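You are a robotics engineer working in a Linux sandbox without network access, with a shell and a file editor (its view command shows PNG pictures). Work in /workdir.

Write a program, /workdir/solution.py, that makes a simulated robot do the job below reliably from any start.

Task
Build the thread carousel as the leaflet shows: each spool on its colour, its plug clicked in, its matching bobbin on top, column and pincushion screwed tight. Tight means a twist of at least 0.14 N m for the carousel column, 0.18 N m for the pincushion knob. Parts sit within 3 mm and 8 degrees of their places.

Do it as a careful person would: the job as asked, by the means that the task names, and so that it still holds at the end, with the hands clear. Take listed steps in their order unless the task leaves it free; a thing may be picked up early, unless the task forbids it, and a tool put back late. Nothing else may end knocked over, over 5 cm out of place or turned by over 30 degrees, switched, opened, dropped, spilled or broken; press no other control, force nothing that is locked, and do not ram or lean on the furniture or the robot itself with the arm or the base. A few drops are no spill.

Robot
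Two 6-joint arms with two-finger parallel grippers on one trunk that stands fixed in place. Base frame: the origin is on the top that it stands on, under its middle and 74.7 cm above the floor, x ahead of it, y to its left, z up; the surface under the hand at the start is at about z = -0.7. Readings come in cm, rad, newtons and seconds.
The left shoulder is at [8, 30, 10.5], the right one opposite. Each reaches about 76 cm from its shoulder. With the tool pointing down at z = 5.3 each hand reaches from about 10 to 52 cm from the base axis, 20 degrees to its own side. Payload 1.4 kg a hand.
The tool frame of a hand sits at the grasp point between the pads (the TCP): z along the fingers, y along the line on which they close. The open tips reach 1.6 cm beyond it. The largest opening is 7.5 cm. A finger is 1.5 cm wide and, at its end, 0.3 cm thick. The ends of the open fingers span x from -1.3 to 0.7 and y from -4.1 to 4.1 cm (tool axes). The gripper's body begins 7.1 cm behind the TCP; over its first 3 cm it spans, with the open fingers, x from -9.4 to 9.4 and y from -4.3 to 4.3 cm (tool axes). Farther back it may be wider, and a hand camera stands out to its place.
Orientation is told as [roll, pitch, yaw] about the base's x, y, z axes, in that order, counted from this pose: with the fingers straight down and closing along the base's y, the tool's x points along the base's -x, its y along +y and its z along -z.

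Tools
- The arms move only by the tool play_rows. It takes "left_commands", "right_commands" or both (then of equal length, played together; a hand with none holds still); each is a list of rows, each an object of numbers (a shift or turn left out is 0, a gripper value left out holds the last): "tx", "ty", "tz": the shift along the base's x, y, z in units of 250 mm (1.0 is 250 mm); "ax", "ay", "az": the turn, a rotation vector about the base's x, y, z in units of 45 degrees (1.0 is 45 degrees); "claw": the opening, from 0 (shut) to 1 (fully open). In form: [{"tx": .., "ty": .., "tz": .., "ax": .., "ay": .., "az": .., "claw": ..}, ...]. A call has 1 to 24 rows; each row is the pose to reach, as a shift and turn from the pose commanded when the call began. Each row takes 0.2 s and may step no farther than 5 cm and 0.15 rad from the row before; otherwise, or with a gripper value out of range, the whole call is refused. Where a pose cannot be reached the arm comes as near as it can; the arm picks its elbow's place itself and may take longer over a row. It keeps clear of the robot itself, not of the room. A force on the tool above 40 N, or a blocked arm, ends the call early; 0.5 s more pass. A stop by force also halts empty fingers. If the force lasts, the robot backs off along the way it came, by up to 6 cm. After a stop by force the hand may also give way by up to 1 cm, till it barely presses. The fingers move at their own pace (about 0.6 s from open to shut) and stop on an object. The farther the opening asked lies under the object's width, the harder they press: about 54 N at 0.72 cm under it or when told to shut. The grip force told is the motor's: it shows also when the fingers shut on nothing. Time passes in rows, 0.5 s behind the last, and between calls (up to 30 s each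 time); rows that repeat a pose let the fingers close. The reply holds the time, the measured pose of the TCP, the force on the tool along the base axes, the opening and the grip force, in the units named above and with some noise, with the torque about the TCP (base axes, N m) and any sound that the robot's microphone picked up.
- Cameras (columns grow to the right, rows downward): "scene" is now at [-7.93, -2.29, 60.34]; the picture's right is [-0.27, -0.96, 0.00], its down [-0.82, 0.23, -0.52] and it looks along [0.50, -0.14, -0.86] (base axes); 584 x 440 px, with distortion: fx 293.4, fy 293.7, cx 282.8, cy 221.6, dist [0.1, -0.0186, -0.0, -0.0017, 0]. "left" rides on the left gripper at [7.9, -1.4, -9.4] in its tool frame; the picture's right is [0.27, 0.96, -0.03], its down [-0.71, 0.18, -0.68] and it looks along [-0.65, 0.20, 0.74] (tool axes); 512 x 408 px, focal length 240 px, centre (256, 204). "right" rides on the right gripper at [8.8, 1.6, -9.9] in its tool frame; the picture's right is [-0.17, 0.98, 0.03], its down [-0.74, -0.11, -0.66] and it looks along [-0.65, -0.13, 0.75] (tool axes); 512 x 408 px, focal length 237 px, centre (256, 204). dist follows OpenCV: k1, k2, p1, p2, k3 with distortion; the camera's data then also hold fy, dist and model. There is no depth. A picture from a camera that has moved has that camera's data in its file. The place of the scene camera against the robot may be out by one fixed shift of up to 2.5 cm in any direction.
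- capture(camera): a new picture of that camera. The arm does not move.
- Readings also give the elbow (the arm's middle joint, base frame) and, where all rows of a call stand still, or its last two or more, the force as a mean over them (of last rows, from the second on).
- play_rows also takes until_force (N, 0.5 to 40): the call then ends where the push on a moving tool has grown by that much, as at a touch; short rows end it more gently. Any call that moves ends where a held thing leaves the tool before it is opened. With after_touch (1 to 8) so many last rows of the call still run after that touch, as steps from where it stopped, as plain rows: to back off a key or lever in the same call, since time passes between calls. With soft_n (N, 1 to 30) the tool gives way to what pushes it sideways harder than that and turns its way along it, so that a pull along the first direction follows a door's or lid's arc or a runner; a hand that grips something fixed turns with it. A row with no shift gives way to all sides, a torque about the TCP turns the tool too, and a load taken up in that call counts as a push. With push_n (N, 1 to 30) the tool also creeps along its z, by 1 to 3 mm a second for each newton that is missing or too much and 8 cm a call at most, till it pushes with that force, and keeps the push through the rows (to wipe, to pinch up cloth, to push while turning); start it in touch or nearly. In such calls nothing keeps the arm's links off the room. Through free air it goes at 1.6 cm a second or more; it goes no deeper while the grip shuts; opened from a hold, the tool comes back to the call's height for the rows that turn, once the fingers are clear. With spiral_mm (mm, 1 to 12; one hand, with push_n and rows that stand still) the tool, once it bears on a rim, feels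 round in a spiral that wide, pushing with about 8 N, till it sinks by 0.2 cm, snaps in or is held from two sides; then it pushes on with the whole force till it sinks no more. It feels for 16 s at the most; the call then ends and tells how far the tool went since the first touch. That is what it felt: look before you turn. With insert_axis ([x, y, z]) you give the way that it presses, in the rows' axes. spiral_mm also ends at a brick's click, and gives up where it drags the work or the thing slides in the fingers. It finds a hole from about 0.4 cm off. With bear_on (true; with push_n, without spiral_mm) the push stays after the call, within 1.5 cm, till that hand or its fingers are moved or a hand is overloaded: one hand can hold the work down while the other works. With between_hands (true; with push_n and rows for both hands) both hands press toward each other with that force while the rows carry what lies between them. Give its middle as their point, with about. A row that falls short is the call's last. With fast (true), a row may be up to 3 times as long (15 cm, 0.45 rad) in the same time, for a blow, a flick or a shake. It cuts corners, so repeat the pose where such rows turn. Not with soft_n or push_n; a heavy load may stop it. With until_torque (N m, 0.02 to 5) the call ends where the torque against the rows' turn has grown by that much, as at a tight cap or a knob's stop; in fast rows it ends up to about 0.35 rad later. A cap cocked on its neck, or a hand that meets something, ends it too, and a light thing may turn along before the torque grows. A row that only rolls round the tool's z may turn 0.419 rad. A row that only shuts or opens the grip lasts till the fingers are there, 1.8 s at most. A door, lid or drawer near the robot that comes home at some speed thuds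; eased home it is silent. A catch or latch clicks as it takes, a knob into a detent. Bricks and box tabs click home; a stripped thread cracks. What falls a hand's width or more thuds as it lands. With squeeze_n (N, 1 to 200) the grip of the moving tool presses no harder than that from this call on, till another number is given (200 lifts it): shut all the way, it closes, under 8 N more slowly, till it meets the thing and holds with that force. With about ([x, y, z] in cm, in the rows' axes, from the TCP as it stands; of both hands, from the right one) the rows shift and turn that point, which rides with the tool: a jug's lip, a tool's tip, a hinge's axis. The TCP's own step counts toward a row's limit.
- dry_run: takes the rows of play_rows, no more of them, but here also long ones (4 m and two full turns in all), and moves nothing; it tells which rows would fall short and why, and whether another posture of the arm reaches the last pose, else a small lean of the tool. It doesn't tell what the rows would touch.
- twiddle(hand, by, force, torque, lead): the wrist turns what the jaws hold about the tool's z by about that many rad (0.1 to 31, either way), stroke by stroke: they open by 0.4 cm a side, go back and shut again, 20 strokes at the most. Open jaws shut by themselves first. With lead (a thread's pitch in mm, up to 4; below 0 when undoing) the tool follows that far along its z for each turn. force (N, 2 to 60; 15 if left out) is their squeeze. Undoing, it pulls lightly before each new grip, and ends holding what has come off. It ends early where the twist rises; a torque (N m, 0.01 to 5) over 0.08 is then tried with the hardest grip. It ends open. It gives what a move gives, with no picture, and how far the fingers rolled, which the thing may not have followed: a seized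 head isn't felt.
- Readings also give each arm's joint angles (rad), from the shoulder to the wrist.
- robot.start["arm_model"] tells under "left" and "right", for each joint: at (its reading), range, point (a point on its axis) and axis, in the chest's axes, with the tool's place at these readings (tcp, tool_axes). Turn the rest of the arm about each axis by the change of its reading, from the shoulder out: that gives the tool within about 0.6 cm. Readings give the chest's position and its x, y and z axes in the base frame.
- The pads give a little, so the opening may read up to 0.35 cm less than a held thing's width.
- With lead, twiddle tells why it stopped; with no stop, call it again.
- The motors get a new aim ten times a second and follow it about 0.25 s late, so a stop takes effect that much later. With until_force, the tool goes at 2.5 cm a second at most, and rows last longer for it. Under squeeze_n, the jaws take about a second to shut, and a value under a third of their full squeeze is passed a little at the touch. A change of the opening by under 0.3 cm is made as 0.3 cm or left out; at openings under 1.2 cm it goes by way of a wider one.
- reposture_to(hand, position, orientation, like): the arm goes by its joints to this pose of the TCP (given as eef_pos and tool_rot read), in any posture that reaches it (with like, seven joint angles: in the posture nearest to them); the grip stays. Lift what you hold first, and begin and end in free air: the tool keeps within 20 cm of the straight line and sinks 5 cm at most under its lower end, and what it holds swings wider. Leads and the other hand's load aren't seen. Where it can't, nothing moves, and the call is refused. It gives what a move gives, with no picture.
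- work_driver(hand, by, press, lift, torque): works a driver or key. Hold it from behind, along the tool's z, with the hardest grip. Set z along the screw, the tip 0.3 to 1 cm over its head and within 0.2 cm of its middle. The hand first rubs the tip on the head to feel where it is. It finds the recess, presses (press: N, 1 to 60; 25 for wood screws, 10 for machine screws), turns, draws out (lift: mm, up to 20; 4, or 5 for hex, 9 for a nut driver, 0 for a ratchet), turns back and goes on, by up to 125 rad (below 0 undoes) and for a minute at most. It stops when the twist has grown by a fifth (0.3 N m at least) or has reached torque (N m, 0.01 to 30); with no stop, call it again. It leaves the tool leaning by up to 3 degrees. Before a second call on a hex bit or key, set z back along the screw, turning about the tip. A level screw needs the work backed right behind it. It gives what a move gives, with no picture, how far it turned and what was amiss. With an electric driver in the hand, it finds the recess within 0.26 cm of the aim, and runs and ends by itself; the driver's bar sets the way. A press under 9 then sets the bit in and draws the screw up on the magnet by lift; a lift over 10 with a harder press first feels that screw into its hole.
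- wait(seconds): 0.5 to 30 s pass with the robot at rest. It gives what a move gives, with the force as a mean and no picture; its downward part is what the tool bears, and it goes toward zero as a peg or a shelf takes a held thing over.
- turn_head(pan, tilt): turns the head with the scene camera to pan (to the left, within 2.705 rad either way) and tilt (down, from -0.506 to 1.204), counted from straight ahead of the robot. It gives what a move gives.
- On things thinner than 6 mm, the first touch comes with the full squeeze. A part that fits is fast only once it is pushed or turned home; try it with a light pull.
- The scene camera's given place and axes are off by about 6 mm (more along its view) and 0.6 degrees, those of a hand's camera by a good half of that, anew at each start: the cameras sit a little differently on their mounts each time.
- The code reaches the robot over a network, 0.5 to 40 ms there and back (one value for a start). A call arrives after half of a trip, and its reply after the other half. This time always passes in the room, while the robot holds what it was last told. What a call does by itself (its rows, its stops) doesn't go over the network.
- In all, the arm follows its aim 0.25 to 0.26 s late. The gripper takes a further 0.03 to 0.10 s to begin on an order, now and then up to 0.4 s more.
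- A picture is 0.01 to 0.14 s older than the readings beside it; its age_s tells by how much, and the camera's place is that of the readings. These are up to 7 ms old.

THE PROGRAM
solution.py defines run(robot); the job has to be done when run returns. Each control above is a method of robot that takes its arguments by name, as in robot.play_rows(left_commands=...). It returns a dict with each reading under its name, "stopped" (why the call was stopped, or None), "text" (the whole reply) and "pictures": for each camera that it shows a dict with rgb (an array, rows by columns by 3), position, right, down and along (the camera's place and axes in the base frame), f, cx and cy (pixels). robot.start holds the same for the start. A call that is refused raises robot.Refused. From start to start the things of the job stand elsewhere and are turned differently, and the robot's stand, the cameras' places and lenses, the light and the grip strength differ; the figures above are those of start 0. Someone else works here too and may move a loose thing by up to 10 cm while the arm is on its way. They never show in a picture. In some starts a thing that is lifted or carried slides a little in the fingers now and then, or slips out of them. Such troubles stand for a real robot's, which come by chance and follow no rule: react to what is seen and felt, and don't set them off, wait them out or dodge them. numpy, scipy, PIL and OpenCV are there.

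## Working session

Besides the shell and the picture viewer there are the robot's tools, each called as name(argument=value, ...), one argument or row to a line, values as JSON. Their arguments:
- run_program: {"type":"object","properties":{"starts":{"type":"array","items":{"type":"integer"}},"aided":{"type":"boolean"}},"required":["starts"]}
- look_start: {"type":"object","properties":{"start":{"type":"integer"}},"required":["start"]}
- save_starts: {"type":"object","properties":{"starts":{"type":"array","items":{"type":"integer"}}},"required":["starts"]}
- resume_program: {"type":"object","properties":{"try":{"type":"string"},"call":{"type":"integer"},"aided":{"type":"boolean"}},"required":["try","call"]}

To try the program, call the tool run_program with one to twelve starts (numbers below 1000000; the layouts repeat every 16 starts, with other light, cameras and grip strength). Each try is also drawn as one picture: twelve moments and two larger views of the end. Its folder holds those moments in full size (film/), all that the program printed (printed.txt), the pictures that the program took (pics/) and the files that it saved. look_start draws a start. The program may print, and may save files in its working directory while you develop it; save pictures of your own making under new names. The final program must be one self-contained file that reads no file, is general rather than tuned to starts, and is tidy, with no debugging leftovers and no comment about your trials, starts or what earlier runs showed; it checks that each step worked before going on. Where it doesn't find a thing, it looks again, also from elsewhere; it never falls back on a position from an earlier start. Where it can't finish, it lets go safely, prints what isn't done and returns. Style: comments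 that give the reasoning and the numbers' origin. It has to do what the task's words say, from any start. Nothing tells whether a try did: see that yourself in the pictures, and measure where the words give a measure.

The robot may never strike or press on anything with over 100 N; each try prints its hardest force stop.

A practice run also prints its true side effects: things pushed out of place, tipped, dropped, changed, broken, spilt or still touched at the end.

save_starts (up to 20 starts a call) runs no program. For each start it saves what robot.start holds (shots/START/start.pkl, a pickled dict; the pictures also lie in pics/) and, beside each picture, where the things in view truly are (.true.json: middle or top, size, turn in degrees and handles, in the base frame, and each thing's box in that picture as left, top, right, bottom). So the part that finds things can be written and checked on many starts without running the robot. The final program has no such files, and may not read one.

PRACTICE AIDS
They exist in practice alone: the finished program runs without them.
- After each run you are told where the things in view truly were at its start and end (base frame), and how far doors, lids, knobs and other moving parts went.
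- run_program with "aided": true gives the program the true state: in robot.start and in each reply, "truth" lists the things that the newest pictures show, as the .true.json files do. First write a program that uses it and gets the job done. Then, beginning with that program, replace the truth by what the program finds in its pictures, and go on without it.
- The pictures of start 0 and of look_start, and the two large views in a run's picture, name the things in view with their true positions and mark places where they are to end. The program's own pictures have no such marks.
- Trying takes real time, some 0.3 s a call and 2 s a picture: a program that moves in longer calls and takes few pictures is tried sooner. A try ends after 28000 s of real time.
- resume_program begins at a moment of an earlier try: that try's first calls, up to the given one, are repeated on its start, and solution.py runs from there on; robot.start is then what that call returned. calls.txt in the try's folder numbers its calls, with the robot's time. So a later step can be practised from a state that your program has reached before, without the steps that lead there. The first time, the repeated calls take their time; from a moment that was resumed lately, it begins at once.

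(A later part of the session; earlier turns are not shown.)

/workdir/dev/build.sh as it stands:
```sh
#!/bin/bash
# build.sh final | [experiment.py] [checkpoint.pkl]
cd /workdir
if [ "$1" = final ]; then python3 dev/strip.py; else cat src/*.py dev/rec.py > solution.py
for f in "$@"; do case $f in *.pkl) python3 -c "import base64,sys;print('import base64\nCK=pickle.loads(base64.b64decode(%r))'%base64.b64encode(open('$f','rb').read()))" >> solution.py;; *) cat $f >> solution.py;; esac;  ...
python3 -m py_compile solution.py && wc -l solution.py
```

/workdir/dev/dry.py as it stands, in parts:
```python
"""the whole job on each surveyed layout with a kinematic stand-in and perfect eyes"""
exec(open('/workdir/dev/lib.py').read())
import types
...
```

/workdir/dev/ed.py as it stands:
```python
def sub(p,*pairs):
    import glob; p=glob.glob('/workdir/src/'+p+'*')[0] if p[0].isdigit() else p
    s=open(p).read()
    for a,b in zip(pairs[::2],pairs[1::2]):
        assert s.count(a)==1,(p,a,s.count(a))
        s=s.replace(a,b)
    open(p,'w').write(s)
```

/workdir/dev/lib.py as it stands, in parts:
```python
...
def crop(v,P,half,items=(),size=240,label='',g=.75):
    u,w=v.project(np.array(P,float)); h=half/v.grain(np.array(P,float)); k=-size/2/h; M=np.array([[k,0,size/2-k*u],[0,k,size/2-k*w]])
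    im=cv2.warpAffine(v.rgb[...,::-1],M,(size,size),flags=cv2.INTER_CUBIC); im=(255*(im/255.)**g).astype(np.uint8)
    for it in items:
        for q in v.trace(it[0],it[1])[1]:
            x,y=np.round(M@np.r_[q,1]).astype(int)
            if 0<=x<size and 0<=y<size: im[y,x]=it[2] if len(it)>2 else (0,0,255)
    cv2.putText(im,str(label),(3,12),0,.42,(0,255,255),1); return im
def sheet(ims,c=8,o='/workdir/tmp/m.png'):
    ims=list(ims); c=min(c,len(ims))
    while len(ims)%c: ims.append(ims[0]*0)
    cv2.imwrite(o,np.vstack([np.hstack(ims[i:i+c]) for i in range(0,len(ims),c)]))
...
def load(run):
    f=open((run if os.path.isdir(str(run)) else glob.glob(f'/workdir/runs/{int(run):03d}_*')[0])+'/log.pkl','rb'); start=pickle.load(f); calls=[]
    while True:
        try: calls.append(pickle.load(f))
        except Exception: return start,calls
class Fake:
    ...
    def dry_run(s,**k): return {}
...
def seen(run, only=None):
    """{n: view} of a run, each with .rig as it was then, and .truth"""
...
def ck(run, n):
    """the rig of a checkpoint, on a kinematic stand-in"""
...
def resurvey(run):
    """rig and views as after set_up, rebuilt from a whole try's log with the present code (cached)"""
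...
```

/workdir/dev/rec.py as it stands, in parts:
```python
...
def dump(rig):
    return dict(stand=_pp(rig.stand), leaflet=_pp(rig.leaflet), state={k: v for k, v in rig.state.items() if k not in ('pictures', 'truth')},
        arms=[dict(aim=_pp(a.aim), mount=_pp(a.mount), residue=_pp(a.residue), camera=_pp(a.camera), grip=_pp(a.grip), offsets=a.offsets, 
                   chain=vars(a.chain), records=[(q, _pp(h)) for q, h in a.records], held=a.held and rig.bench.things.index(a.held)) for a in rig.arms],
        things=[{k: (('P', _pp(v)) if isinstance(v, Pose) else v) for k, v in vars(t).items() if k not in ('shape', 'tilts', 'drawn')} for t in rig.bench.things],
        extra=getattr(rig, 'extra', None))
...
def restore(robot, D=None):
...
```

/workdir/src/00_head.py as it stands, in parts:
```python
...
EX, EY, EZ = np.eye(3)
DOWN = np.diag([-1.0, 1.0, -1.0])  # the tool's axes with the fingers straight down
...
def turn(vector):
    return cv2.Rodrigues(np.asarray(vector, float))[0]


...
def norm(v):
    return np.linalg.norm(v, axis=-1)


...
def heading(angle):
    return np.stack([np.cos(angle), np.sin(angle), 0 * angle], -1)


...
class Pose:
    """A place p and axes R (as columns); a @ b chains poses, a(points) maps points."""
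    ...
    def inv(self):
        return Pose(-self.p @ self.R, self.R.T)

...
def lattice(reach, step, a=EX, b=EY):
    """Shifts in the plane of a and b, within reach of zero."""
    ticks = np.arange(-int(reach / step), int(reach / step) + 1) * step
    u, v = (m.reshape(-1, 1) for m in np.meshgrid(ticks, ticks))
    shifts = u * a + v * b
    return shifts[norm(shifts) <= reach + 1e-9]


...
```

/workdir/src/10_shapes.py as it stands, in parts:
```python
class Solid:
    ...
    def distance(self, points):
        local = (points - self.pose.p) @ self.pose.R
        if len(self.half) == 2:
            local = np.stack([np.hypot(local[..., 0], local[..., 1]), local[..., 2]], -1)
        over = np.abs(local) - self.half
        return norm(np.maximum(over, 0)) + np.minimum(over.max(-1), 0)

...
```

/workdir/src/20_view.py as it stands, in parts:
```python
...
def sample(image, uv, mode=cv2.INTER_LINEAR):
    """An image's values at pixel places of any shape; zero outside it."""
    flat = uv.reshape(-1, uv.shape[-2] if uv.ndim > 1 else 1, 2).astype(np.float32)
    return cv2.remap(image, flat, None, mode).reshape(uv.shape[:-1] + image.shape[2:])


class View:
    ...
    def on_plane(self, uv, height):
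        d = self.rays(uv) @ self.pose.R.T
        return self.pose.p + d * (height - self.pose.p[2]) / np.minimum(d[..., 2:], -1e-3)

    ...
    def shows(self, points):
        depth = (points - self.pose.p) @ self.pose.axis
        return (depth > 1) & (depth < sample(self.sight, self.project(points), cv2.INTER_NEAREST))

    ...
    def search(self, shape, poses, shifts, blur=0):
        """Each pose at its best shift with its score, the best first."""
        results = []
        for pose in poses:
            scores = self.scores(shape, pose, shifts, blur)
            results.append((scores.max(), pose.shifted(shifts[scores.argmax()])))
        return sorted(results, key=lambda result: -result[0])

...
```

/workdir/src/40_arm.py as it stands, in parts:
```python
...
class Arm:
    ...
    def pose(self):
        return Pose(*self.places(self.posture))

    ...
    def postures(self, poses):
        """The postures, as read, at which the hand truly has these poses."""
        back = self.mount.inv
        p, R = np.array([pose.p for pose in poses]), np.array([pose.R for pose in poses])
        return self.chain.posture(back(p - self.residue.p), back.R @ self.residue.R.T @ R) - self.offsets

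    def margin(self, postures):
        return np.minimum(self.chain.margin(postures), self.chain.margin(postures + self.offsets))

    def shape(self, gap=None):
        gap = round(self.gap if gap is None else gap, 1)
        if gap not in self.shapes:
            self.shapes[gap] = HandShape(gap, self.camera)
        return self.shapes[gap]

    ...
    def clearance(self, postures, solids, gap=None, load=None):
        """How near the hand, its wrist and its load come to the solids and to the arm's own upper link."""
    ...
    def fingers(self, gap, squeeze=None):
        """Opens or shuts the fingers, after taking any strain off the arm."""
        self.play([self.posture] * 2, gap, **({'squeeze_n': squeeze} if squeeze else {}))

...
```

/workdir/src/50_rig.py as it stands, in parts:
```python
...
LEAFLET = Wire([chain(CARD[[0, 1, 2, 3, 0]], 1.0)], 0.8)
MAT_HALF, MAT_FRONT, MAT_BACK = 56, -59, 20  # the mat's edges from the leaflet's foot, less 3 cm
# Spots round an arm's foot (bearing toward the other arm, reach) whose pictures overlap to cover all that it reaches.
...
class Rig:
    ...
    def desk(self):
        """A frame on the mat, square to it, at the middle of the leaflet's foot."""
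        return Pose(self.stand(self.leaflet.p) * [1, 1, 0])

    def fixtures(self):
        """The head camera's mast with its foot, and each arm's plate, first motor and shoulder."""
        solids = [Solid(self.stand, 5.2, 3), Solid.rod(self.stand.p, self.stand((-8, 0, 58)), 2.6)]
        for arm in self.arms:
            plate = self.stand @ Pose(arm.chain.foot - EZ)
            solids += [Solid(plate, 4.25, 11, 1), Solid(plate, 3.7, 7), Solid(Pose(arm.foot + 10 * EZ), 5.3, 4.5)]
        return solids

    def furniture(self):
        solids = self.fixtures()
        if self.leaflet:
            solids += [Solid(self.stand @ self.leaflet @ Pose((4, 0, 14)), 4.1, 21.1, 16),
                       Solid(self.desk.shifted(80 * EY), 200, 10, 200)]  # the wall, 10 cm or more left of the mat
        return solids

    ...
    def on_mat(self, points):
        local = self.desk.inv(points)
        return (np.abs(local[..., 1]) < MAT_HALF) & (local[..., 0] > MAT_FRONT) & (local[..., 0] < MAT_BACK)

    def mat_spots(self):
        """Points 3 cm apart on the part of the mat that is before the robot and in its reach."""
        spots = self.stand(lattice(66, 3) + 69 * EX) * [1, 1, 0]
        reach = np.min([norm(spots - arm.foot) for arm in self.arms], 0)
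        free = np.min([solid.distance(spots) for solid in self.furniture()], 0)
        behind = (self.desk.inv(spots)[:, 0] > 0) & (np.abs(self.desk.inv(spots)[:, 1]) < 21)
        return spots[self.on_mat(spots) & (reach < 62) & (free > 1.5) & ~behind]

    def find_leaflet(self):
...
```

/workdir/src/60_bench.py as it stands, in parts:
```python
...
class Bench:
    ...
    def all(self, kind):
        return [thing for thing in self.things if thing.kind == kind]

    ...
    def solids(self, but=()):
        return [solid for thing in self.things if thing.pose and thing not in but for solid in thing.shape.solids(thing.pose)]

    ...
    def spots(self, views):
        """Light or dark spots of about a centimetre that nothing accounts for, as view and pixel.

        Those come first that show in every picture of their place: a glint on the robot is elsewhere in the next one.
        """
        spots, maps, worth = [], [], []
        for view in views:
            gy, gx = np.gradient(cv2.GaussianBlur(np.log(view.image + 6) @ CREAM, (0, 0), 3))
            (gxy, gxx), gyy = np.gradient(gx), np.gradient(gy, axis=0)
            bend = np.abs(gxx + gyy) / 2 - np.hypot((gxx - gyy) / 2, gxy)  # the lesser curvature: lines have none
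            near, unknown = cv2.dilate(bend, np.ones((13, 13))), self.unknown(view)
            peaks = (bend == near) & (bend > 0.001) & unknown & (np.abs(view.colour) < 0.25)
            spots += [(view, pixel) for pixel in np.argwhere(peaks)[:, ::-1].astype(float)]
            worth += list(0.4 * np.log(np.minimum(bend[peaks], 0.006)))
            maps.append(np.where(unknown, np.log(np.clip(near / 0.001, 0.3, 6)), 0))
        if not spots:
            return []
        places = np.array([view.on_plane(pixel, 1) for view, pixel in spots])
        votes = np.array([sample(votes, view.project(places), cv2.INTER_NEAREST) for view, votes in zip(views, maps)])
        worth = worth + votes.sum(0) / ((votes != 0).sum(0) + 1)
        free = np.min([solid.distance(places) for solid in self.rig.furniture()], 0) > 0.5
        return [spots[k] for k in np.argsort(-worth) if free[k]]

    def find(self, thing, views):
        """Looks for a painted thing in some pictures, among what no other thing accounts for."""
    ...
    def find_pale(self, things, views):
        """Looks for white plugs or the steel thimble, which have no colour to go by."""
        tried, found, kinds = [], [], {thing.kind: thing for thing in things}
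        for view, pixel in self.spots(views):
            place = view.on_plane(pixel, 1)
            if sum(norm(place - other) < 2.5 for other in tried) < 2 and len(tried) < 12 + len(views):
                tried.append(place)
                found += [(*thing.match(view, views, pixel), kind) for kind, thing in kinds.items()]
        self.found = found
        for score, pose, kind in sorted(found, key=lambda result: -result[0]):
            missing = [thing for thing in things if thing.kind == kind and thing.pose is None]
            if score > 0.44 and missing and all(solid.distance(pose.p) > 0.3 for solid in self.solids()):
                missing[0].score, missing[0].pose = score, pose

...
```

View /workdir/runs/031_start75/film.png

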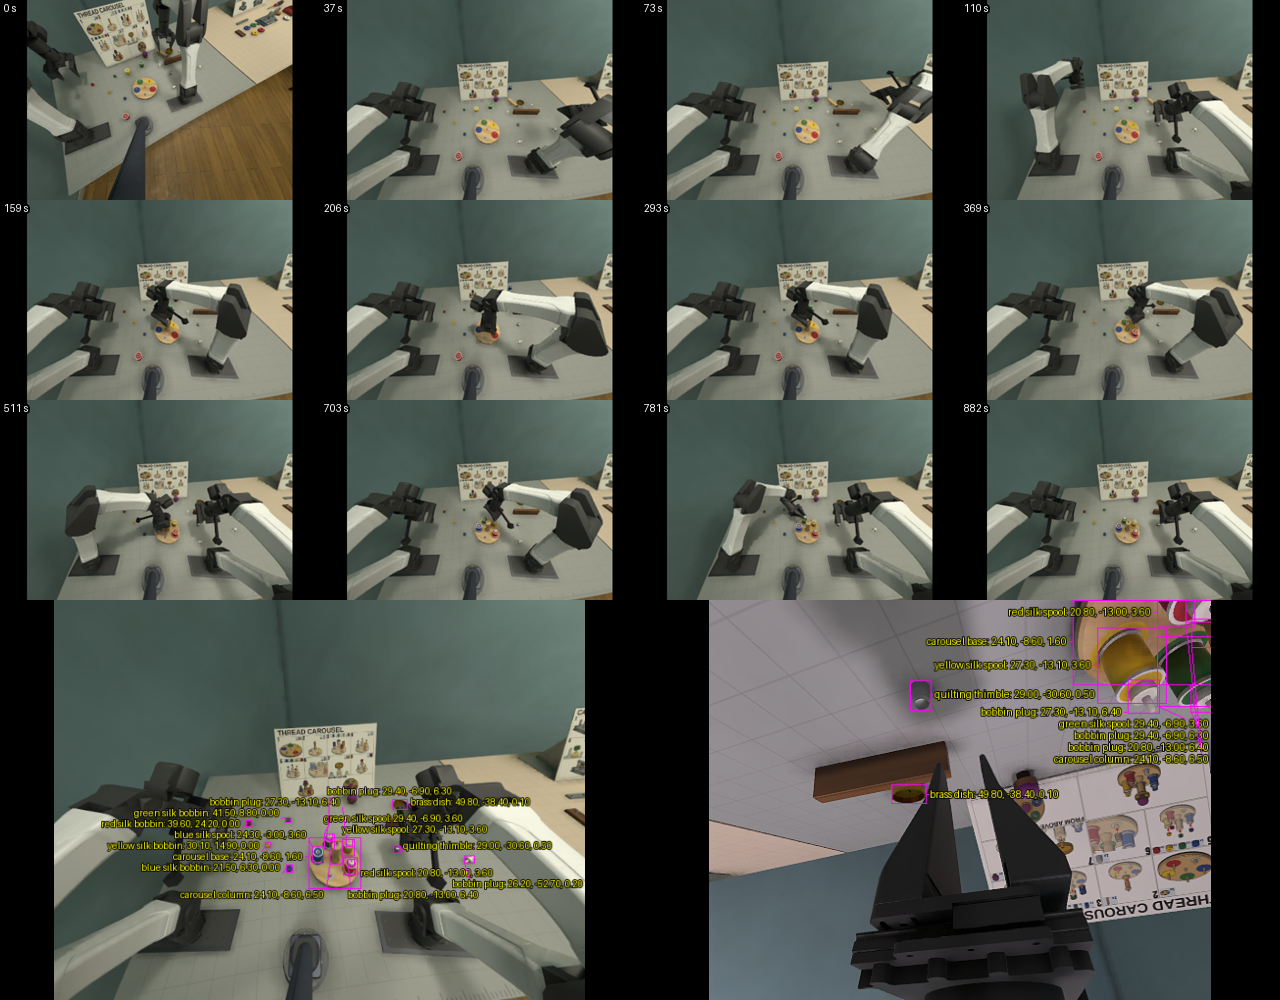

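```bash
cd /workdir && cat > tmp/a.py <<'E'
exec(open('dev/lib.py').read())
r0,slots=ck('031_start75',80)
print('run stand',r0.stand.p,r0.desk.p)
for t in r0.bench.things:
    print(t,t.pose and t.pose.p,round(getattr(t,'score',0),2))
rig,views,T=resurvey('031_start75')
b=rig.bench
for t in b.things:
    if t.paint: b.find(t,views)
P=np.array([19.81,-56.92,.85])
S=b.spots(views)
print(len(S),[(k,v.n) for k,(v,px) in enumerate(S) if norm(v.on_plane(px,1)-P)<2])
print([(v.n,bool(v.shows(P[None])[0]),round(norm(v.pose.p-P))) for v in views])
for k,(v,px) in enumerate(S[:30]): print(k,v.n,v.on_plane(px,1))
E
python3 tmp/a.py; head -20 runs/031_start75/notes.txt | cut -c1-200
```

```text
run stand [ 0.35 -1.22  0.79] [ 53.51 -16.48   0.  ]
base [ 23.28 -12.83  -0.  ] 0.93
block [ 34.46 -44.73   2.25] 0.86
column [ 44.56 -39.31   1.53] 0.75
dish [ 45.07 -45.76   0.7 ] 0.87
knob [ 49.85 -25.94   2.47] 0.82
red spool [10.    5.46  2.25] 0.84
yellow spool [40.35 -7.61  2.25] 0.81
green spool [ 42.19 -19.4    2.25] 0.76
blue spool [ 64.32 -45.16   2.25] 0.84
red bobbin [42.92 17.61  0.59] 0.93
yellow bobbin [32.28  9.71  0.58] 0.91
green bobbin [42.81  2.12  0.59] 0.91
blue bobbin [22.66  2.26  0.59] 0.87
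plug [ 40.96 -53.07   0.85] 0.75
plug [ 36.39 -31.85   0.85] 0.7
plug [ 14.35 -30.76   0.85] 0.63
plug [75.09  9.64  0.85] 0.45
thimble [ 25.46 -35.31   1.  ] 0.74
488 [(45, 32), (55, 32)]
[(11, False, 98), (14, False, 87), (17, False, 66), (20, False, 89), (23, False, 73), (26, False, 69), (32, True, 33), (35, True, 42), (38, False, 43), (41, False, 61), (44, False, 41), (47, False, 58)]
0 38 [ 35.78 -31.06   1.  ]
1 44 [ 36.66 -31.68   1.  ]
2 35 [ 36.2  -31.67   1.  ]
3 32 [ 36.72 -31.38   1.  ]
4 41 [ 36.18 -32.27   1.  ]
5 38 [ 37.34 -31.61   1.  ]
6 38 [ 35.42 -32.11   1.  ]
7 38 [ 34.81 -31.4    1.  ]
8 44 [ 34.97 -31.44   1.  ]
9 35 [ 37.12 -32.8    1.  ]
10 35 [ 15.56 -31.64   1.  ]
11 41 [  8.7 -21.6   1. ]
12 38 [ 37.07 -32.7    1.  ]
13 44 [ 14.25 -30.75   1.  ]
14 32 [ 14.28 -32.13   1.  ]
15 47 [ 14.34 -31.14   1.  ]
16 32 [ 25.26 -36.5    1.  ]
17 35 [ 26.11 -36.28   1.  ]
18 20 [13.47 16.75  1.  ]
19 35 [ 13.68 -30.12   1.  ]
20 32 [ 25.26 -35.07   1.  ]
21 35 [ 25.03 -35.07   1.  ]
22 44 [ 25.31 -35.49   1.  ]
23 32 [ 14.23 -29.96   1.  ]
24 47 [ 13.59 -29.93   1.  ]
25 35 [ 37.57 -31.44   1.  ]
26 35 [ 40.93 -52.98   1.  ]
27 35 [ 41.9  -54.18   1.  ]
28 32 [  7.09 -40.16   1.  ]
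29 44 [ 40.03 -53.11   1.  ]
[53 71s] SEEK blue spool 1 0.838 [ 64.32 -45.16   2.25] [-0. -0.  1.] None
[80 110s] SEEK plug 7 0.449 [75.09  9.64  0.85] [-0.32 -0.94 -0.1 ] None
[80 110s] CHECKPOINT 80 column
[80 110s] plan column 3.416 right 1.781 1.635 70.0 0.0 None
[85 122s] follow column 0.748 [0.03 0.01 0.  ] 0.111 True
[89 131s] follow column 0.706 [-0.01  0.   -0.  ] 0.078 True
[90 134s] at grasp [-0.09 -0.03  0.01]
[91 136s] gap 2.36 54.2
[95 142s] carousel 0.924 [-0.   -0.03 -0.01] [-0.02 -0.02  0.18] True
[95 142s] grip column 0.737 0.75 [ 0. -0.  0.] [0.01 0.52 0.02] 2.36
[95 142s] align 0 [ 0.49 -0.26  2.46] [-0.05 -0.    1.  ] [ 0.01 -0.05 -0.03]
[97 145s] carousel 0.939 [ 0.    0.02 -0.01] [-0.04 -0.01 -0.02] True
[97 145s] grip column 0.689 0.689 [-0.    0.01 -0.  ] [-0.02 -0.08 -0.06] 2.36
[97 145s] align 0 [ 0.   -0.    0.08] [-0.01  0.01  1.  ] [ 0.02 -0.04  0.04]
[98 148s] lower 0 [-0.   -0.03  0.53] 0.8 [-3.1, 0.6, -0.3]
[100 151s] stroke right [ 0.  0. -1.] 220.0
[105 156s] carousel 0.819 [-0.01  0.01 -0.02] [ 0.09 -0.03 -0.15] True
[105 156s] sighted column 0.628 [-0.02 -0.02  0.55]
[105 156s] height column 0.628 0.546
[109 164s] carousel 0.842 [ 0.01  0.   -0.02] [0.05 0.11 0.  ] True
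```

```bash
cd /workdir && cat > tmp/a.py <<'E'
exec(open('dev/lib.py').read())
V=seen('runs/031_start75',[32,35,80,482,496,499,523])
P=np.array([19.81,-56.92,.85])
ims=[crop(V[32],P,6,size=300),crop(V[35],P,6,size=300),crop(V[80],[75.09,9.64,.85],8,size=300),crop(V[482],[75.09,9.64,.85],8,size=300),crop(V[496],[64.44,4.39,.85],8,size=300),crop(V[499],[64.44,4.39,.85],8,size=300)]
sheet(ims,3)
E
python3 tmp/a.py
```

```text
(no output)
```

View /workdir/tmp/m.png

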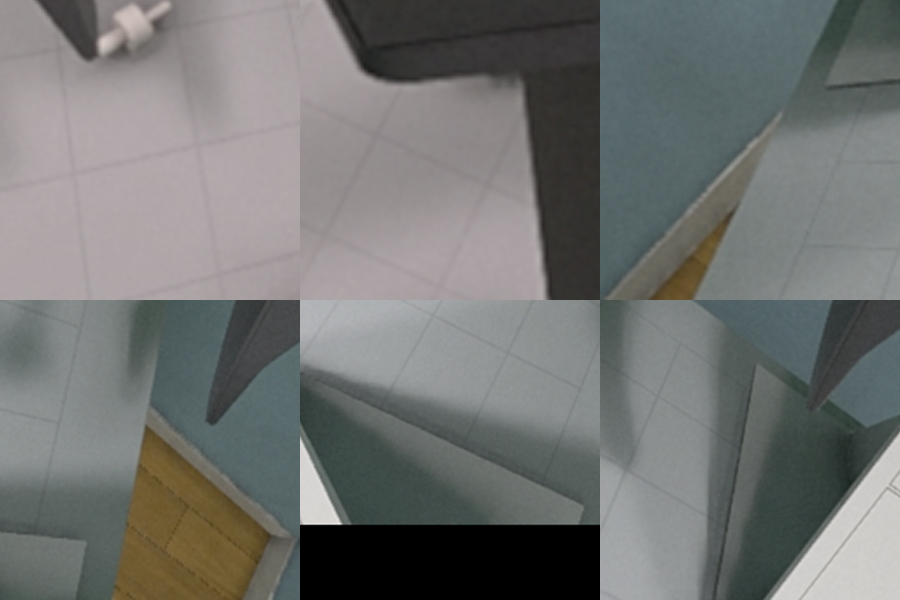

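```bash
cd /workdir && cat > tmp/p.py <<'E'
exec(open('dev/ed.py').read())
sub('20','''    flat = uv.reshape(''','''    if not uv.size:
        return np.zeros(uv.shape[:-1] + image.shape[2:])
    flat = uv.reshape(''')
sub('50','''    def mat_spots(self):
        """Points 3 cm apart on the part of the mat that is before the robot and in its reach."""
        spots = self.stand(lattice(66, 3) + 69 * EX) * [1, 1, 0]
        reach = np.min([norm(spots - arm.foot) for arm in self.arms], 0)
        free = np.min([solid.distance(spots) for solid in self.furniture()], 0)
        behind = (self.desk.inv(spots)[:, 0] > 0) & (np.abs(self.desk.inv(spots)[:, 1]) < 21)
        return spots[self.on_mat(spots) & (reach < 62) & (free > 1.5) & ~behind]
''','''    def may_lie(self, points, slack=0.0):
        """Whether a part may lie at each point: on the mat, in reach, and neither in the furniture nor behind the leaflet."""
        reach = np.min([norm(points - arm.foot) for arm in self.arms], 0)
        free = np.min([solid.distance(points) for solid in self.furniture()], 0)
        local = self.desk.inv(points)
        behind = (local[..., 0] > 0) & (np.abs(local[..., 1]) < 22)
        return self.on_mat(points) & (reach < 62 + 4 * slack) & (free > 1.5 - slack) & ~behind

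    def mat_spots(self):
        """Points 3 cm apart before the robot, wherever a part may lie."""
        spots = self.stand(lattice(66, 3) + 69 * EX) * [1, 1, 0]
        return spots[self.may_lie(spots)]
''','MAT_HALF, MAT_FRONT, MAT_BACK = 56, -59, 20','MAT_HALF, MAT_FRONT, MAT_BACK = 56, -59, 18')
sub('60','''        free = np.min([solid.distance(places) for solid in self.rig.furniture()], 0) > 0.5
        return [spots[k] for k in np.argsort(-worth) if free[k]]''','''        likely = self.rig.may_lie(places, 1)
        return [spots[k] for k in np.argsort(-worth) if likely[k]]''',
'''            if score > 0.44 and missing and all(solid.distance(pose.p) > 0.3 for solid in self.solids()):
                missing[0].score, missing[0].pose = score, pose''','''            free = self.rig.may_lie(pose.p, 1) and all(solid.distance(pose.p) > 0.3 for solid in self.solids())
            if score > 0.44 and missing and free:
                missing[0].score, missing[0].pose = score, pose''')
E
python3 tmp/p.py; W=200 dev/n 031_start77 | sed -n '/\[457 /,/\[527 /p' | cut -c1-260 | head -24; grep -B2 -A3 REVIEW runs/031_start65/notes.txt | cut -c1-150 | head -12
```

```text
[457 769s] follow plug .701 [. .03 -.] 175.397 True
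[457 769s] plan plug 5.492 right 2.145 1.664 -71.775 -.3 [45.2 -32.74 .94]
[458 769s] reply dry_run None {'right hand would fall short': "row 24 (row 24: the arm would meet the robot's body; short by 3.1 cm and .262 rad; no clear posture reaches the last pose from here)"}
[459 769s] reply dry_run None {'right hand would fall short': "row 24 (row 24: the arm would meet the robot's body; short by 2.1 cm and .175 rad; no clear posture reaches the last pose from here)"}
[460 769s] reply dry_run None {'right hand would fall short': "row 24 (row 24: the arm would meet the robot's body; short by 2.7 cm and .157 rad; no clear posture reaches the last pose from here)"}
[461 769s] reply dry_run None {'right hand would fall short': "row 24 (row 24: the arm would meet the robot's body; short by 2.6 cm and .14 rad; no clear posture reaches the last pose from here)"}
[462 769s] reply dry_run None {'right hand would fall short': "row 20, 21, 22, 23, 24 (row 20: the arm would meet the robot's body; short by .4 cm and .052 rad; no clear posture reaches the last pose 
[463 769s] reply dry_run None {'right hand would fall short': "row 24 (row 24: the arm would meet the robot's body; short by 3.2 cm and .192 rad; no clear posture reaches the last pose from here)"}
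[464 769s] reply dry_run None {'right hand would fall short': "row 24 (row 24: the arm would meet the robot's body; short by 2.4 cm and .157 rad; no clear posture reaches the last pose from here)"}
[465 769s] reply dry_run None {'right hand would fall short': "row 24 (row 24: the arm would meet the robot's body; short by 2.7 cm and .14 rad; no clear posture reaches the last pose from here)"}
[466 769s] reply dry_run None {'right hand would fall short': "row 23, 24 (row 23: the arm would meet the robot's body; short by .8 cm and .052 rad; no clear posture reaches the last pose from here)"}
[467 769s] reply dry_run None {'right hand would fall short': "row 24 (row 24: the arm would meet the robot's body; short by 3.3 cm and .209 rad; no clear posture reaches the last pose from here)"}
[468 769s] reply dry_run None {'right hand would fall short': "row 24 (row 24: the arm would meet the robot's body; short by 2.8 cm and .157 rad; no clear posture reaches the last pose from here)"}
[469 769s] reply dry_run None {'right hand would fall short': "row 24 (row 24: the arm would meet the robot's body; short by 2.9 cm and .157 rad; no clear posture reaches the last pose from here)"}
[470 769s] reply dry_run None {'right hand would fall short': "row 24 (row 24: the arm would meet the robot's body; short by 2.5 cm and .14 rad; no clear posture reaches the last pose from here)"}
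[471 769s] reply dry_run None {'right hand would fall short': "row 24 (row 24: the arm would meet the robot's body; short by 2.5 cm and .14 rad; no clear posture reaches the last pose from here)"}
[472 769s] reply dry_run None {'right hand would fall short': "row 24 (row 24: the arm would meet the robot's body; short by 3.2 cm and .122 rad; no clear posture reaches the last pose from here)"}
[473 769s] reply dry_run None {'right hand would fall short': "row 24 (row 24: the arm would meet the robot's body; short by 2.3 cm and .14 rad; no clear posture reaches the last pose from here)"}
[474 769s] reply dry_run None {'right hand would fall short': "row 24 (row 24: the arm would meet the robot's body; short by 4.6 cm and .192 rad; no clear posture reaches the last pose from here)"}
[475 769s] reply dry_run None {'right hand would fall short': "row 22, 23, 24 (row 22: the arm would meet the robot's body; short by .7 cm and .052 rad; no clear posture reaches the last pose from her
[476 769s] reply dry_run None {'right hand would fall short': "row 24 (row 24: the arm would meet the robot's body; short by 2.7 cm and .157 rad; no clear posture reaches the last pose from here)"}
[476 769s] SETBACK the right arm finds no free way
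[476 769s] CHECKPOINT 476 blue plug
[484 790s] follow plug .633 [.23 -.36 -.] 4.663 True
[563 950s] CHECKPOINT 563 thimble
[563 950s] plan thimble 1.907 right 0.963 0.944 20.0 0.0 None
[568 958s] REVIEW knob [ 0.04 -0.01  0.  ]
[568 958s] SETBACK the knob has been moved
[568 958s] CHECKPOINT 568 thimble
[568 958s] plan thimble 1.901 right 0.945 0.955 20.0 0.0 None
[571 961s] REVIEW knob [-0.  0.  0.]
[571 961s] SETBACK the knob has been moved
[571 961s] CHECKPOINT 571 thimble
[571 961s] plan thimble 2.49 right 1.424 1.066 20.0 0.0 None
[574 964s] REVIEW knob [-0.04 -0.02  0.  ]
[574 964s] SETBACK the knob has been moved
```

```bash
cd /workdir && cat src/30_kin.py | sed -n 1,125p; grep -m1 'fall short' runs/031_start77/notes.txt | head -1 | cut -c1-400; python3 - <<'E'
exec(open('dev/lib.py').read())
st,calls=load('runs/031_start77')
print(calls[457][2]['text']); 
print([c[2]['text'] for c in calls if c[0]=='dry_run'][0])
E
```

```text
# ---------------------------------------------------------------- the robot's geometry

class Chain:
    """An arm's kinematics in the base frame, for many postures at once.

    A posture is (bearing, shoulder, elbow, wrist, side tilt, roll): the joint readings, but counted from the
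    geometric zero and in one sense for both arms. Shoulder, elbow and wrist add up to the hand's pitch.
    """

    def __init__(self, model, chest):
        real = [0, 1, 3, 4, 5, 6]  # the model's third joint is a dummy
        points, axes = np.array(model['point'])[real] + chest, np.array(model['axis'])[real]
        tool = Pose(np.array(model['tcp']) + chest, Rotation.from_matrix(np.array(model['tool_axes']).T).as_matrix())
        hub = points[5] + tool.axis * ((points[4] - points[5]) @ tool.axis)  # where the last two axes meet
        self.foot = points[0] * [1, 1, 0]
        self.hand = (tool.p - hub) @ tool.R
        out = unit((hub - self.foot) * [1, 1, 0])
        flat = [complex((p - self.foot) @ out, p[2]) for p in (*points[1:4], hub)]
        self.shoulder, self.lengths = flat[0], np.abs(np.diff(flat))
        across = np.cross(EZ, out)
        sense = np.sign((axes * [EZ, across, across, across, out, tool.axis]).sum(1))
        ends = (np.array(model['range'])[real] - np.array(model['at'])[real, None]) * sense[:, None]
        self.low, self.high = self.posture(tool.p, tool.R) + np.sort(ends).T
        self.low[2] = 0.3  # an elbow straighter than this hardly steers the reach
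        self.low[4], self.high[4] = -1.3, 1.3  # beyond this, wrist and roll are nearly the same axis

    def posture(self, p, R):
        upper, fore, wrist = self.lengths
        hub, z = p - R @ self.hand - self.foot, R[..., 2]
        bearing = np.arctan2(hub[..., 1], hub[..., 0])
        out = heading(bearing)
        pitch = np.arctan2(-(z * out).sum(-1), -z[..., 2])
        side = np.arcsin(np.clip((z * heading(bearing + np.pi / 2)).sum(-1), -1, 1))
        hinge = out * np.cos(pitch)[..., None] - EZ * np.sin(pitch)[..., None]
        roll = np.arctan2((R[..., 1] * hinge).sum(-1), -(R[..., 0] * hinge).sum(-1))
        span = norm(hub[..., :2]) + 1j * hub[..., 2] + 1j * wrist * np.exp(-1j * pitch) - self.shoulder
        elbow = np.arccos(np.clip((np.abs(span) ** 2 - upper ** 2 - fore ** 2) / (2 * upper * fore), -1, 1))
        shoulder = -np.angle(span) - np.angle(upper + fore * np.exp(1j * elbow))
        return np.stack([bearing, shoulder, elbow, pitch - shoulder - elbow, side, roll], -1)

    def margin(self, posture):
        """How far the nearest joint is from its end (rad); below zero the posture can't be taken."""
        return np.minimum(posture - self.low, self.high - posture).min(-1)

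    def joints(self, posture):
        """The places of shoulder, elbow, wrist and hub."""
        links = self.lengths * np.exp(-1j * np.cumsum(posture[..., 1:4], -1)) * [1, 1, -1j]
        flat = self.shoulder + np.cumsum(np.concatenate([0 * links[..., :1], links], -1), -1)
        return self.foot + flat.real[..., None] * heading(posture[..., :1]) + flat.imag[..., None] * EZ

    def hinge(self, posture):
        """The axis of the side tilt."""
        pitch = posture[..., 1:4].sum(-1)[..., None]
        return heading(posture[..., 0]) * np.cos(pitch) - EZ * np.sin(pitch)

    def tool(self, posture):
        angles = np.stack([posture[..., 0], posture[..., 1:4].sum(-1), posture[..., 4]], -1)
        R = Rotation.from_euler('ZYX', angles).as_matrix() @ DOWN @ Rotation.from_rotvec(posture[..., 5:] * EZ).as_matrix()
        return self.joints(posture)[..., 3, :] + R @ self.hand, R

    def jacobian(self, posture, point):
        """For each joint, the shift of a point on the hand and the hand's turn, per rad."""
        across = heading(posture[0] + np.pi / 2)
        axes = np.array([EZ, across, across, across, self.hinge(posture), self.tool(posture)[1][:, 2]])
        pivots = np.vstack([self.foot, self.joints(posture)[[0, 1, 2, 3, 3]]])
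        return np.c_[np.cross(axes, point - pivots), axes]


WIDEST, TIP = 7.5, 1.6  # the largest opening; how far the tips reach beyond the TCP
# A finger in tool axes, y counted outward from its pad: the outline that its own camera sees, and three cross-sections.
FINGER_OUTLINE = np.array([(-4.67, 0.19, -3), (-0.75, 0, 1.57), (0.5, 0, 1.6), (0.57, 0.26, 1.62), (0.57, 0.91, -1.85),
                           (0.68, 2.5, -4.1)])
FINGER = np.array([[(-0.75, 0, TIP), (0.52, 0, TIP), (0.57, 0.28, TIP), (-0.75, 0.28, TIP)],
                   [(-3.7, 0.14, -1.85), (0.52, 0, -1.85), (0.57, 0.91, -1.85), (-3.7, 0.9, -1.85)],
                   [(-8.6, 0.35, -7.1), (1.0, 0, -7.1), (1.0, 4.3, -6.5), (-8.6, 3.4, -7.1)]])
RAIL = np.array(list(itertools.product((-9.4, 1.4), (-5.0, 5.0), (-7.0, -10.1))))  # the gripper's body


def pair(points, gap):
    """Points of one finger, on both fingers at an opening."""
    return [(points + EY * gap / 2) * [1, side, 1] for side in (1, -1)]


class HandShape:
    """The gripper at one opening: convex pieces, and balls (x, y, z, radius) over its surface and its camera."""

    def __init__(self, gap, camera):
        fingers = pair(FINGER, gap)
        pieces = [finger[k:k + 2].reshape(-1, 3) for finger in fingers for k in (0, 1)] + [RAIL]
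        self.faces = [np.unique(ConvexHull(piece).equations.round(5), axis=0) for piece in pieces]
        lines = [(RAIL[[0, 2, 6, 4, 0]], 1.4), (RAIL[[1, 3, 7, 5, 1]], 2.5)]
        lines += [([(-8, y, -7), (0, y, -7)], 1.6) for y in (-3.3, -1.6, 0, 1.6, 3.3)]
        for finger in fingers:
            lines += [(finger[:, k], 1.1) for k in range(4)]
            lines += [(share * finger[:, 2] + (1 - share) * finger[:, 3], 1.6) for share in (0.33, 0.67)]
        points = np.vstack([RAIL] + [f.reshape(-1, 3) for f in fingers] + [chain(*line)[0] for line in lines])
        lens = camera.p - 1.2 * camera.axis
        balls = [(*lens, 2.4), (-8.3, 0, -11, 2.5)] + [(-4.4, 0, z, 3.3) for z in (-11, -14, -17)]
        balls += [(*p, 1.1) for p in chain([lens, (-2, 0, -12.5)], 1.5)[0]]
        self.balls = np.vstack([np.c_[points, np.zeros(len(points))], balls])
        self.camera, self.depths = camera, None

    def distance(self, points):
        pieces = [(points @ faces[:, :3].T + faces[:, 3]).max(-1) for faces in self.faces]
        return np.min(pieces + [norm(points - ball[:3]) - ball[3] for ball in self.balls if ball[3] > 0], 0)

    def sight(self, view):
        """For each pixel of the hand's own camera, the depth at which it meets the gripper."""
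        if self.depths is None:
            height, width = view.sight.shape
            rays = (view.rays(np.mgrid[0.5:width:2, 0.5:height:2].T) @ self.camera.R.T).astype(np.float32)
            depths = np.full(rays.shape[:2], FAR, np.float32)
            for faces in self.faces:
                rate = rays @ faces[:, :3].T.astype(np.float32) + 1e-9
                meets = -(faces[:, :3] @ self.camera.p + faces[:, 3]).astype(np.float32) / rate
                enters, leaves = np.where(rate < 0, meets, 0).max(2), np.where(rate > 0, meets, FAR).min(2)
                depths = np.minimum(depths, np.where(enters < leaves, enters + 0.15, FAR))
            self.depths = cv2.erode(depths, np.ones((3, 3), np.uint8))
        return cv2.resize(self.depths, view.sight.shape[::-1], interpolation=cv2.INTER_NEAREST)

[458 769s]    reply dry_run None {'right hand would fall short': "row 24 (row 24: the arm would meet the robot's body; short by 3.1 cm and 0.262 rad; no clear posture reaches the last pose from here)"}
right hand would fall short: row 24 (row 24: the arm would meet the robot's body; short by 3.1 cm and 0.262 rad; no clear posture reaches the last pose from here)
every row is in reach
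```

View /workdir/runs/031_start77/v0457.jpg

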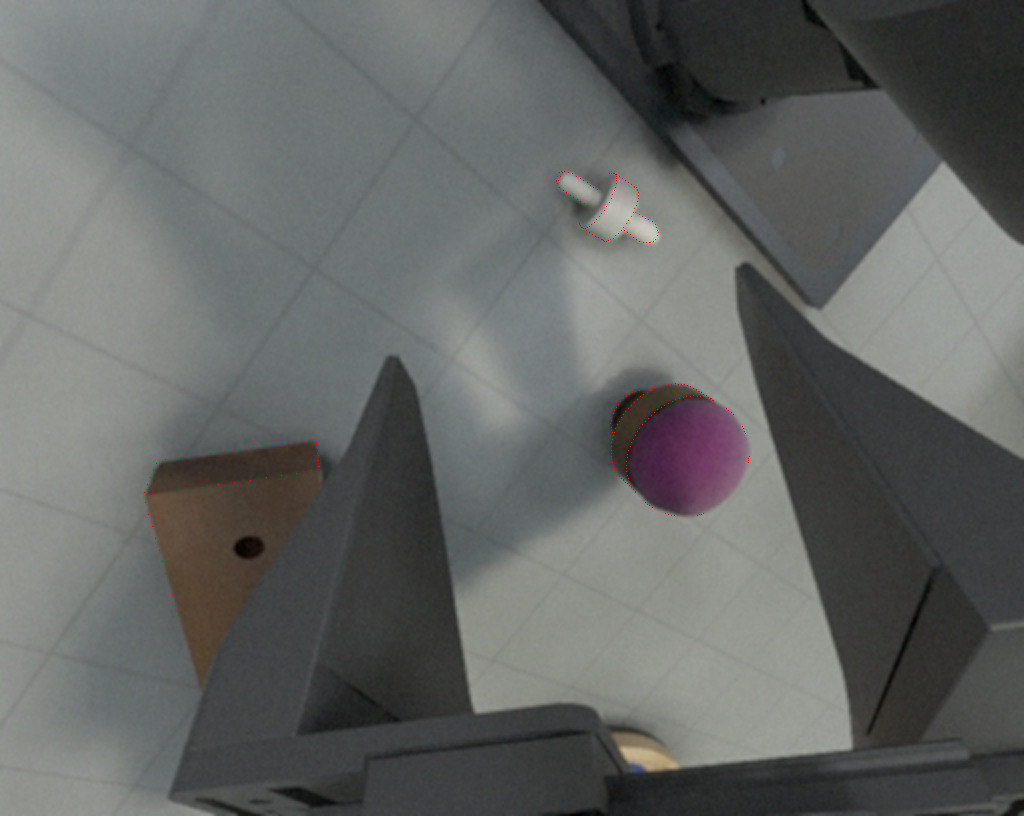

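```bash
cd /workdir && cat > tmp/e.py <<'E'
def experiment(robot):
    rig = restore(robot); arm = rig.arms[1]; rng = np.random.default_rng(1); out = []
    own = rig.fixtures()
    cands = []
    while len(cands) < 500:
        p = arm.foot + rng.uniform(7, 19) * heading(np.array(rng.uniform(-1.2, 1.2))); p[2] = rng.uniform(1.5, 12)
        R = turn(rng.uniform(-.7, .7, 3) * [1, 1, 0]) @ turn(rng.uniform(0, 6.283) * EZ) @ DOWN
        q = arm.postures([Pose(p, R)])
        if arm.margin(q)[0] > 0.06 and -1 < arm.clearance(q, own, 3.2)[0] < 4: cands.append(q[0])
    def ask(q, claw=None):
        rows = arm.rows(np.linspace(arm.aimed, q, 5)[1:])
        if claw is not None: rows = [dict(r, claw=claw) for r in rows]
        try: return robot.robot.dry_run(right_commands=rows)['text']
        except robot.Refused as e: return 'REF ' + str(e)
    A = [ask(q) for q in cands[:150]]; B = [ask(q, 3.2 / 7.5) for q in cands[:150]]
    arm.fingers(3.2)
    C = [ask(q) for q in cands]
    pickle.dump((cands, A, B, C), open('out.pkl', 'wb'))
E
dev/build.sh tmp/e.py runs/031_start77/ck0476.pkl; grep -n -E '^ *(47[4-8]|45[6-8])\b' runs/031_start77/calls.txt | cut -c1-100; head -3 runs/031_start77/calls.txt | cut -c1-150
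```

```text
2242 solution.py
456:456 769.3 s play_rows
457:457 769.4 s capture
458:458 778.1 s dry_run
474:474 780.6 s dry_run
475:475 780.7 s dry_run
476:476 780.8 s dry_run
477:477 781.2 s dry_run
478:478 781.2 s dry_run
1 0.2 s dry_run
2 2.1 s play_rows
3 5.0 s play_rows
```

resume_program(
  try="031_start77",
  call=457,
  aided=true,
)

```text
start 77: the program ran to its end; ended at 783 s after 801 calls; force stops 0; side effects: none; picture: runs/032_start77/film.png
truly, at the start (base frame, cm): carousel base middle [39.1, -9.4, 1.5], turned -10.0 degrees; red silk spool middle [25.7, -0.7, 1.5], turned 77.0 degrees; red silk bobbin middle [37.7, 30.3, -0.1], turned 77.0 degrees; yellow silk spool middle [37.0, 8.7, 1.5], turned -128.0 degrees; yellow silk bobbin middle [19.7, 5.2, -0.1], turned -125.0 degrees; green silk spool middle [42.1, 24.0, 1.5], turned -129.0 degrees; green silk bobbin middle [42.7, 36.9, -0.1], turned -140.0 degrees; blue silk spool middle [19.8, 19.5, 1.5], turned 86.0 degrees; blue silk bobbin middle [30.1, 19.3, -0.1], turned 74.0 degrees; quilting thimble middle [14.5, 1.8, 0.4], turned 67.0 degrees; bobbin plug middle [46.0, -27.1, 0.1], turned -53.0 degrees; bobbin plug middle [44.8, -31.6, 0.1], turned -42.0 degrees; bobbin plug middle [14.3, -6.6, 0.1], turned -73.0 degrees; bobbin plug middle [13.0, -28.9, 0.1], turned -137.0 degrees; carousel column middle [13.6, -13.5, 0.8], turned -7.0 degrees; pincushion knob middle [17.6, -22.2, 1.7], turned -2.0 degrees
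truly, at the end (base frame, cm): carousel base middle [39.1, -9.4, 1.5], turned -10.0 degrees; red silk spool middle [44.0, -12.1, 3.5], turned 38.0 degrees; red silk bobbin middle [37.7, 30.3, -0.1], turned 77.0 degrees; yellow silk spool middle [43.1, -5.5, 3.5], turned 158.0 degrees; yellow silk bobbin middle [19.7, 5.2, -0.1], turned -125.0 degrees; green silk spool middle [36.7, -4.3, 3.5], turned -173.0 degrees; green silk bobbin middle [42.7, 36.9, -0.1], turned -140.0 degrees; blue silk spool middle [33.5, -10.1, 3.5], turned 121.0 degrees; blue silk bobbin middle [30.1, 19.3, -0.1], turned 74.0 degrees; quilting thimble middle [14.5, 1.8, 0.4], turned 67.0 degrees; brass dish middle [29.2, -50.4, 0.0], turned 49.0 degrees; bobbin plug middle [44.0, -12.1, 6.3], turned -95.0 degrees; bobbin plug middle [43.1, -5.5, 6.2], turned 83.0 degrees; bobbin plug middle [36.6, -4.3, 6.2], turned 72.0 degrees; bobbin plug middle [13.0, -28.9, 0.1], turned -137.0 degrees; carousel column middle [39.1, -9.4, 6.4], turned -59.0 degrees
real 84 in calls 1 cpu 3 calls 1
```

```bash
cd /workdir && cat > tmp/a.py <<'E'
exec(open('dev/lib.py').read())
rig,slots=ck('031_start77',476); arm=rig.arms[1]
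Q,A,B,C=pickle.load(open('runs/032_start77/out.pkl','rb')); Q=np.array(Q)
import re
def bad(t): return 'short' in t and re.search(r'row [\d, ]*4 \(',t) is not None
print(collections.Counter(re.sub(r'[\d.]+','#',t) for t in C).most_common(8))
a,b,c=(np.array([bad(t) for t in X]) for X in (A,B,C))
print(a.sum(),b.sum(),c[:150].sum(),c.sum(),(a!=b).sum(),(b!=c[:150]).sum())
F=rig.fixtures(); cl=arm.clearance(Q,F,3.2)
for lo in np.arange(-1,4,.5): m=(cl>lo)&(cl<=lo+.5); print(lo,m.sum(),c[m].sum())
E
python3 tmp/a.py
```

```text
[('every row is in reach', 240), ("right hand would fall short: row #, #, # (row #: the arm would meet the robot's body; short by # cm and # rad; another posture of the arm reaches the last pose)", 107), ("right hand would fall short: row #, # (row #: the arm would meet the robot's body; short by # cm and # rad; another posture of the arm reaches the last pose)", 23), ("right hand would fall short: row # (row #: the arm would meet the robot's body; short by # cm and # rad; no clear posture reaches the last pose from here; it does with the tool turned by [-#, #, #] rad about the base axes)", 14), ("right hand would fall short: row # (row #: the arm would meet the robot's body; short by # cm and # rad; no clear posture reaches the last pose from here)", 12), ("right hand would fall short: row #, #, # (row #: the arm would meet the robot's body; short by # cm and # rad; no clear posture reaches the last pose from here)", 11), ("right hand would fall short: row #, #, #, # (row #: the arm would meet the robot's body; short by # cm and # rad; no clear posture reaches the last pose from here; it does with the tool turned by [#, #, #] rad about the base axes)", 11), ("right hand would fall short: row #, #, # (row #: the arm would meet the robot's body; short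 by # cm and # rad; no clear posture reaches the last pose from here; it does with the tool turned by [-#, #, -#] rad about the base axes)", 10)]
96 96 71 256 0 25
-1.0 63 50
-0.5 62 44
0.0 52 32
0.5 50 24
1.0 55 24
1.5 47 24
2.0 42 21
2.5 44 14
3.0 39 10
3.5 46 13
```

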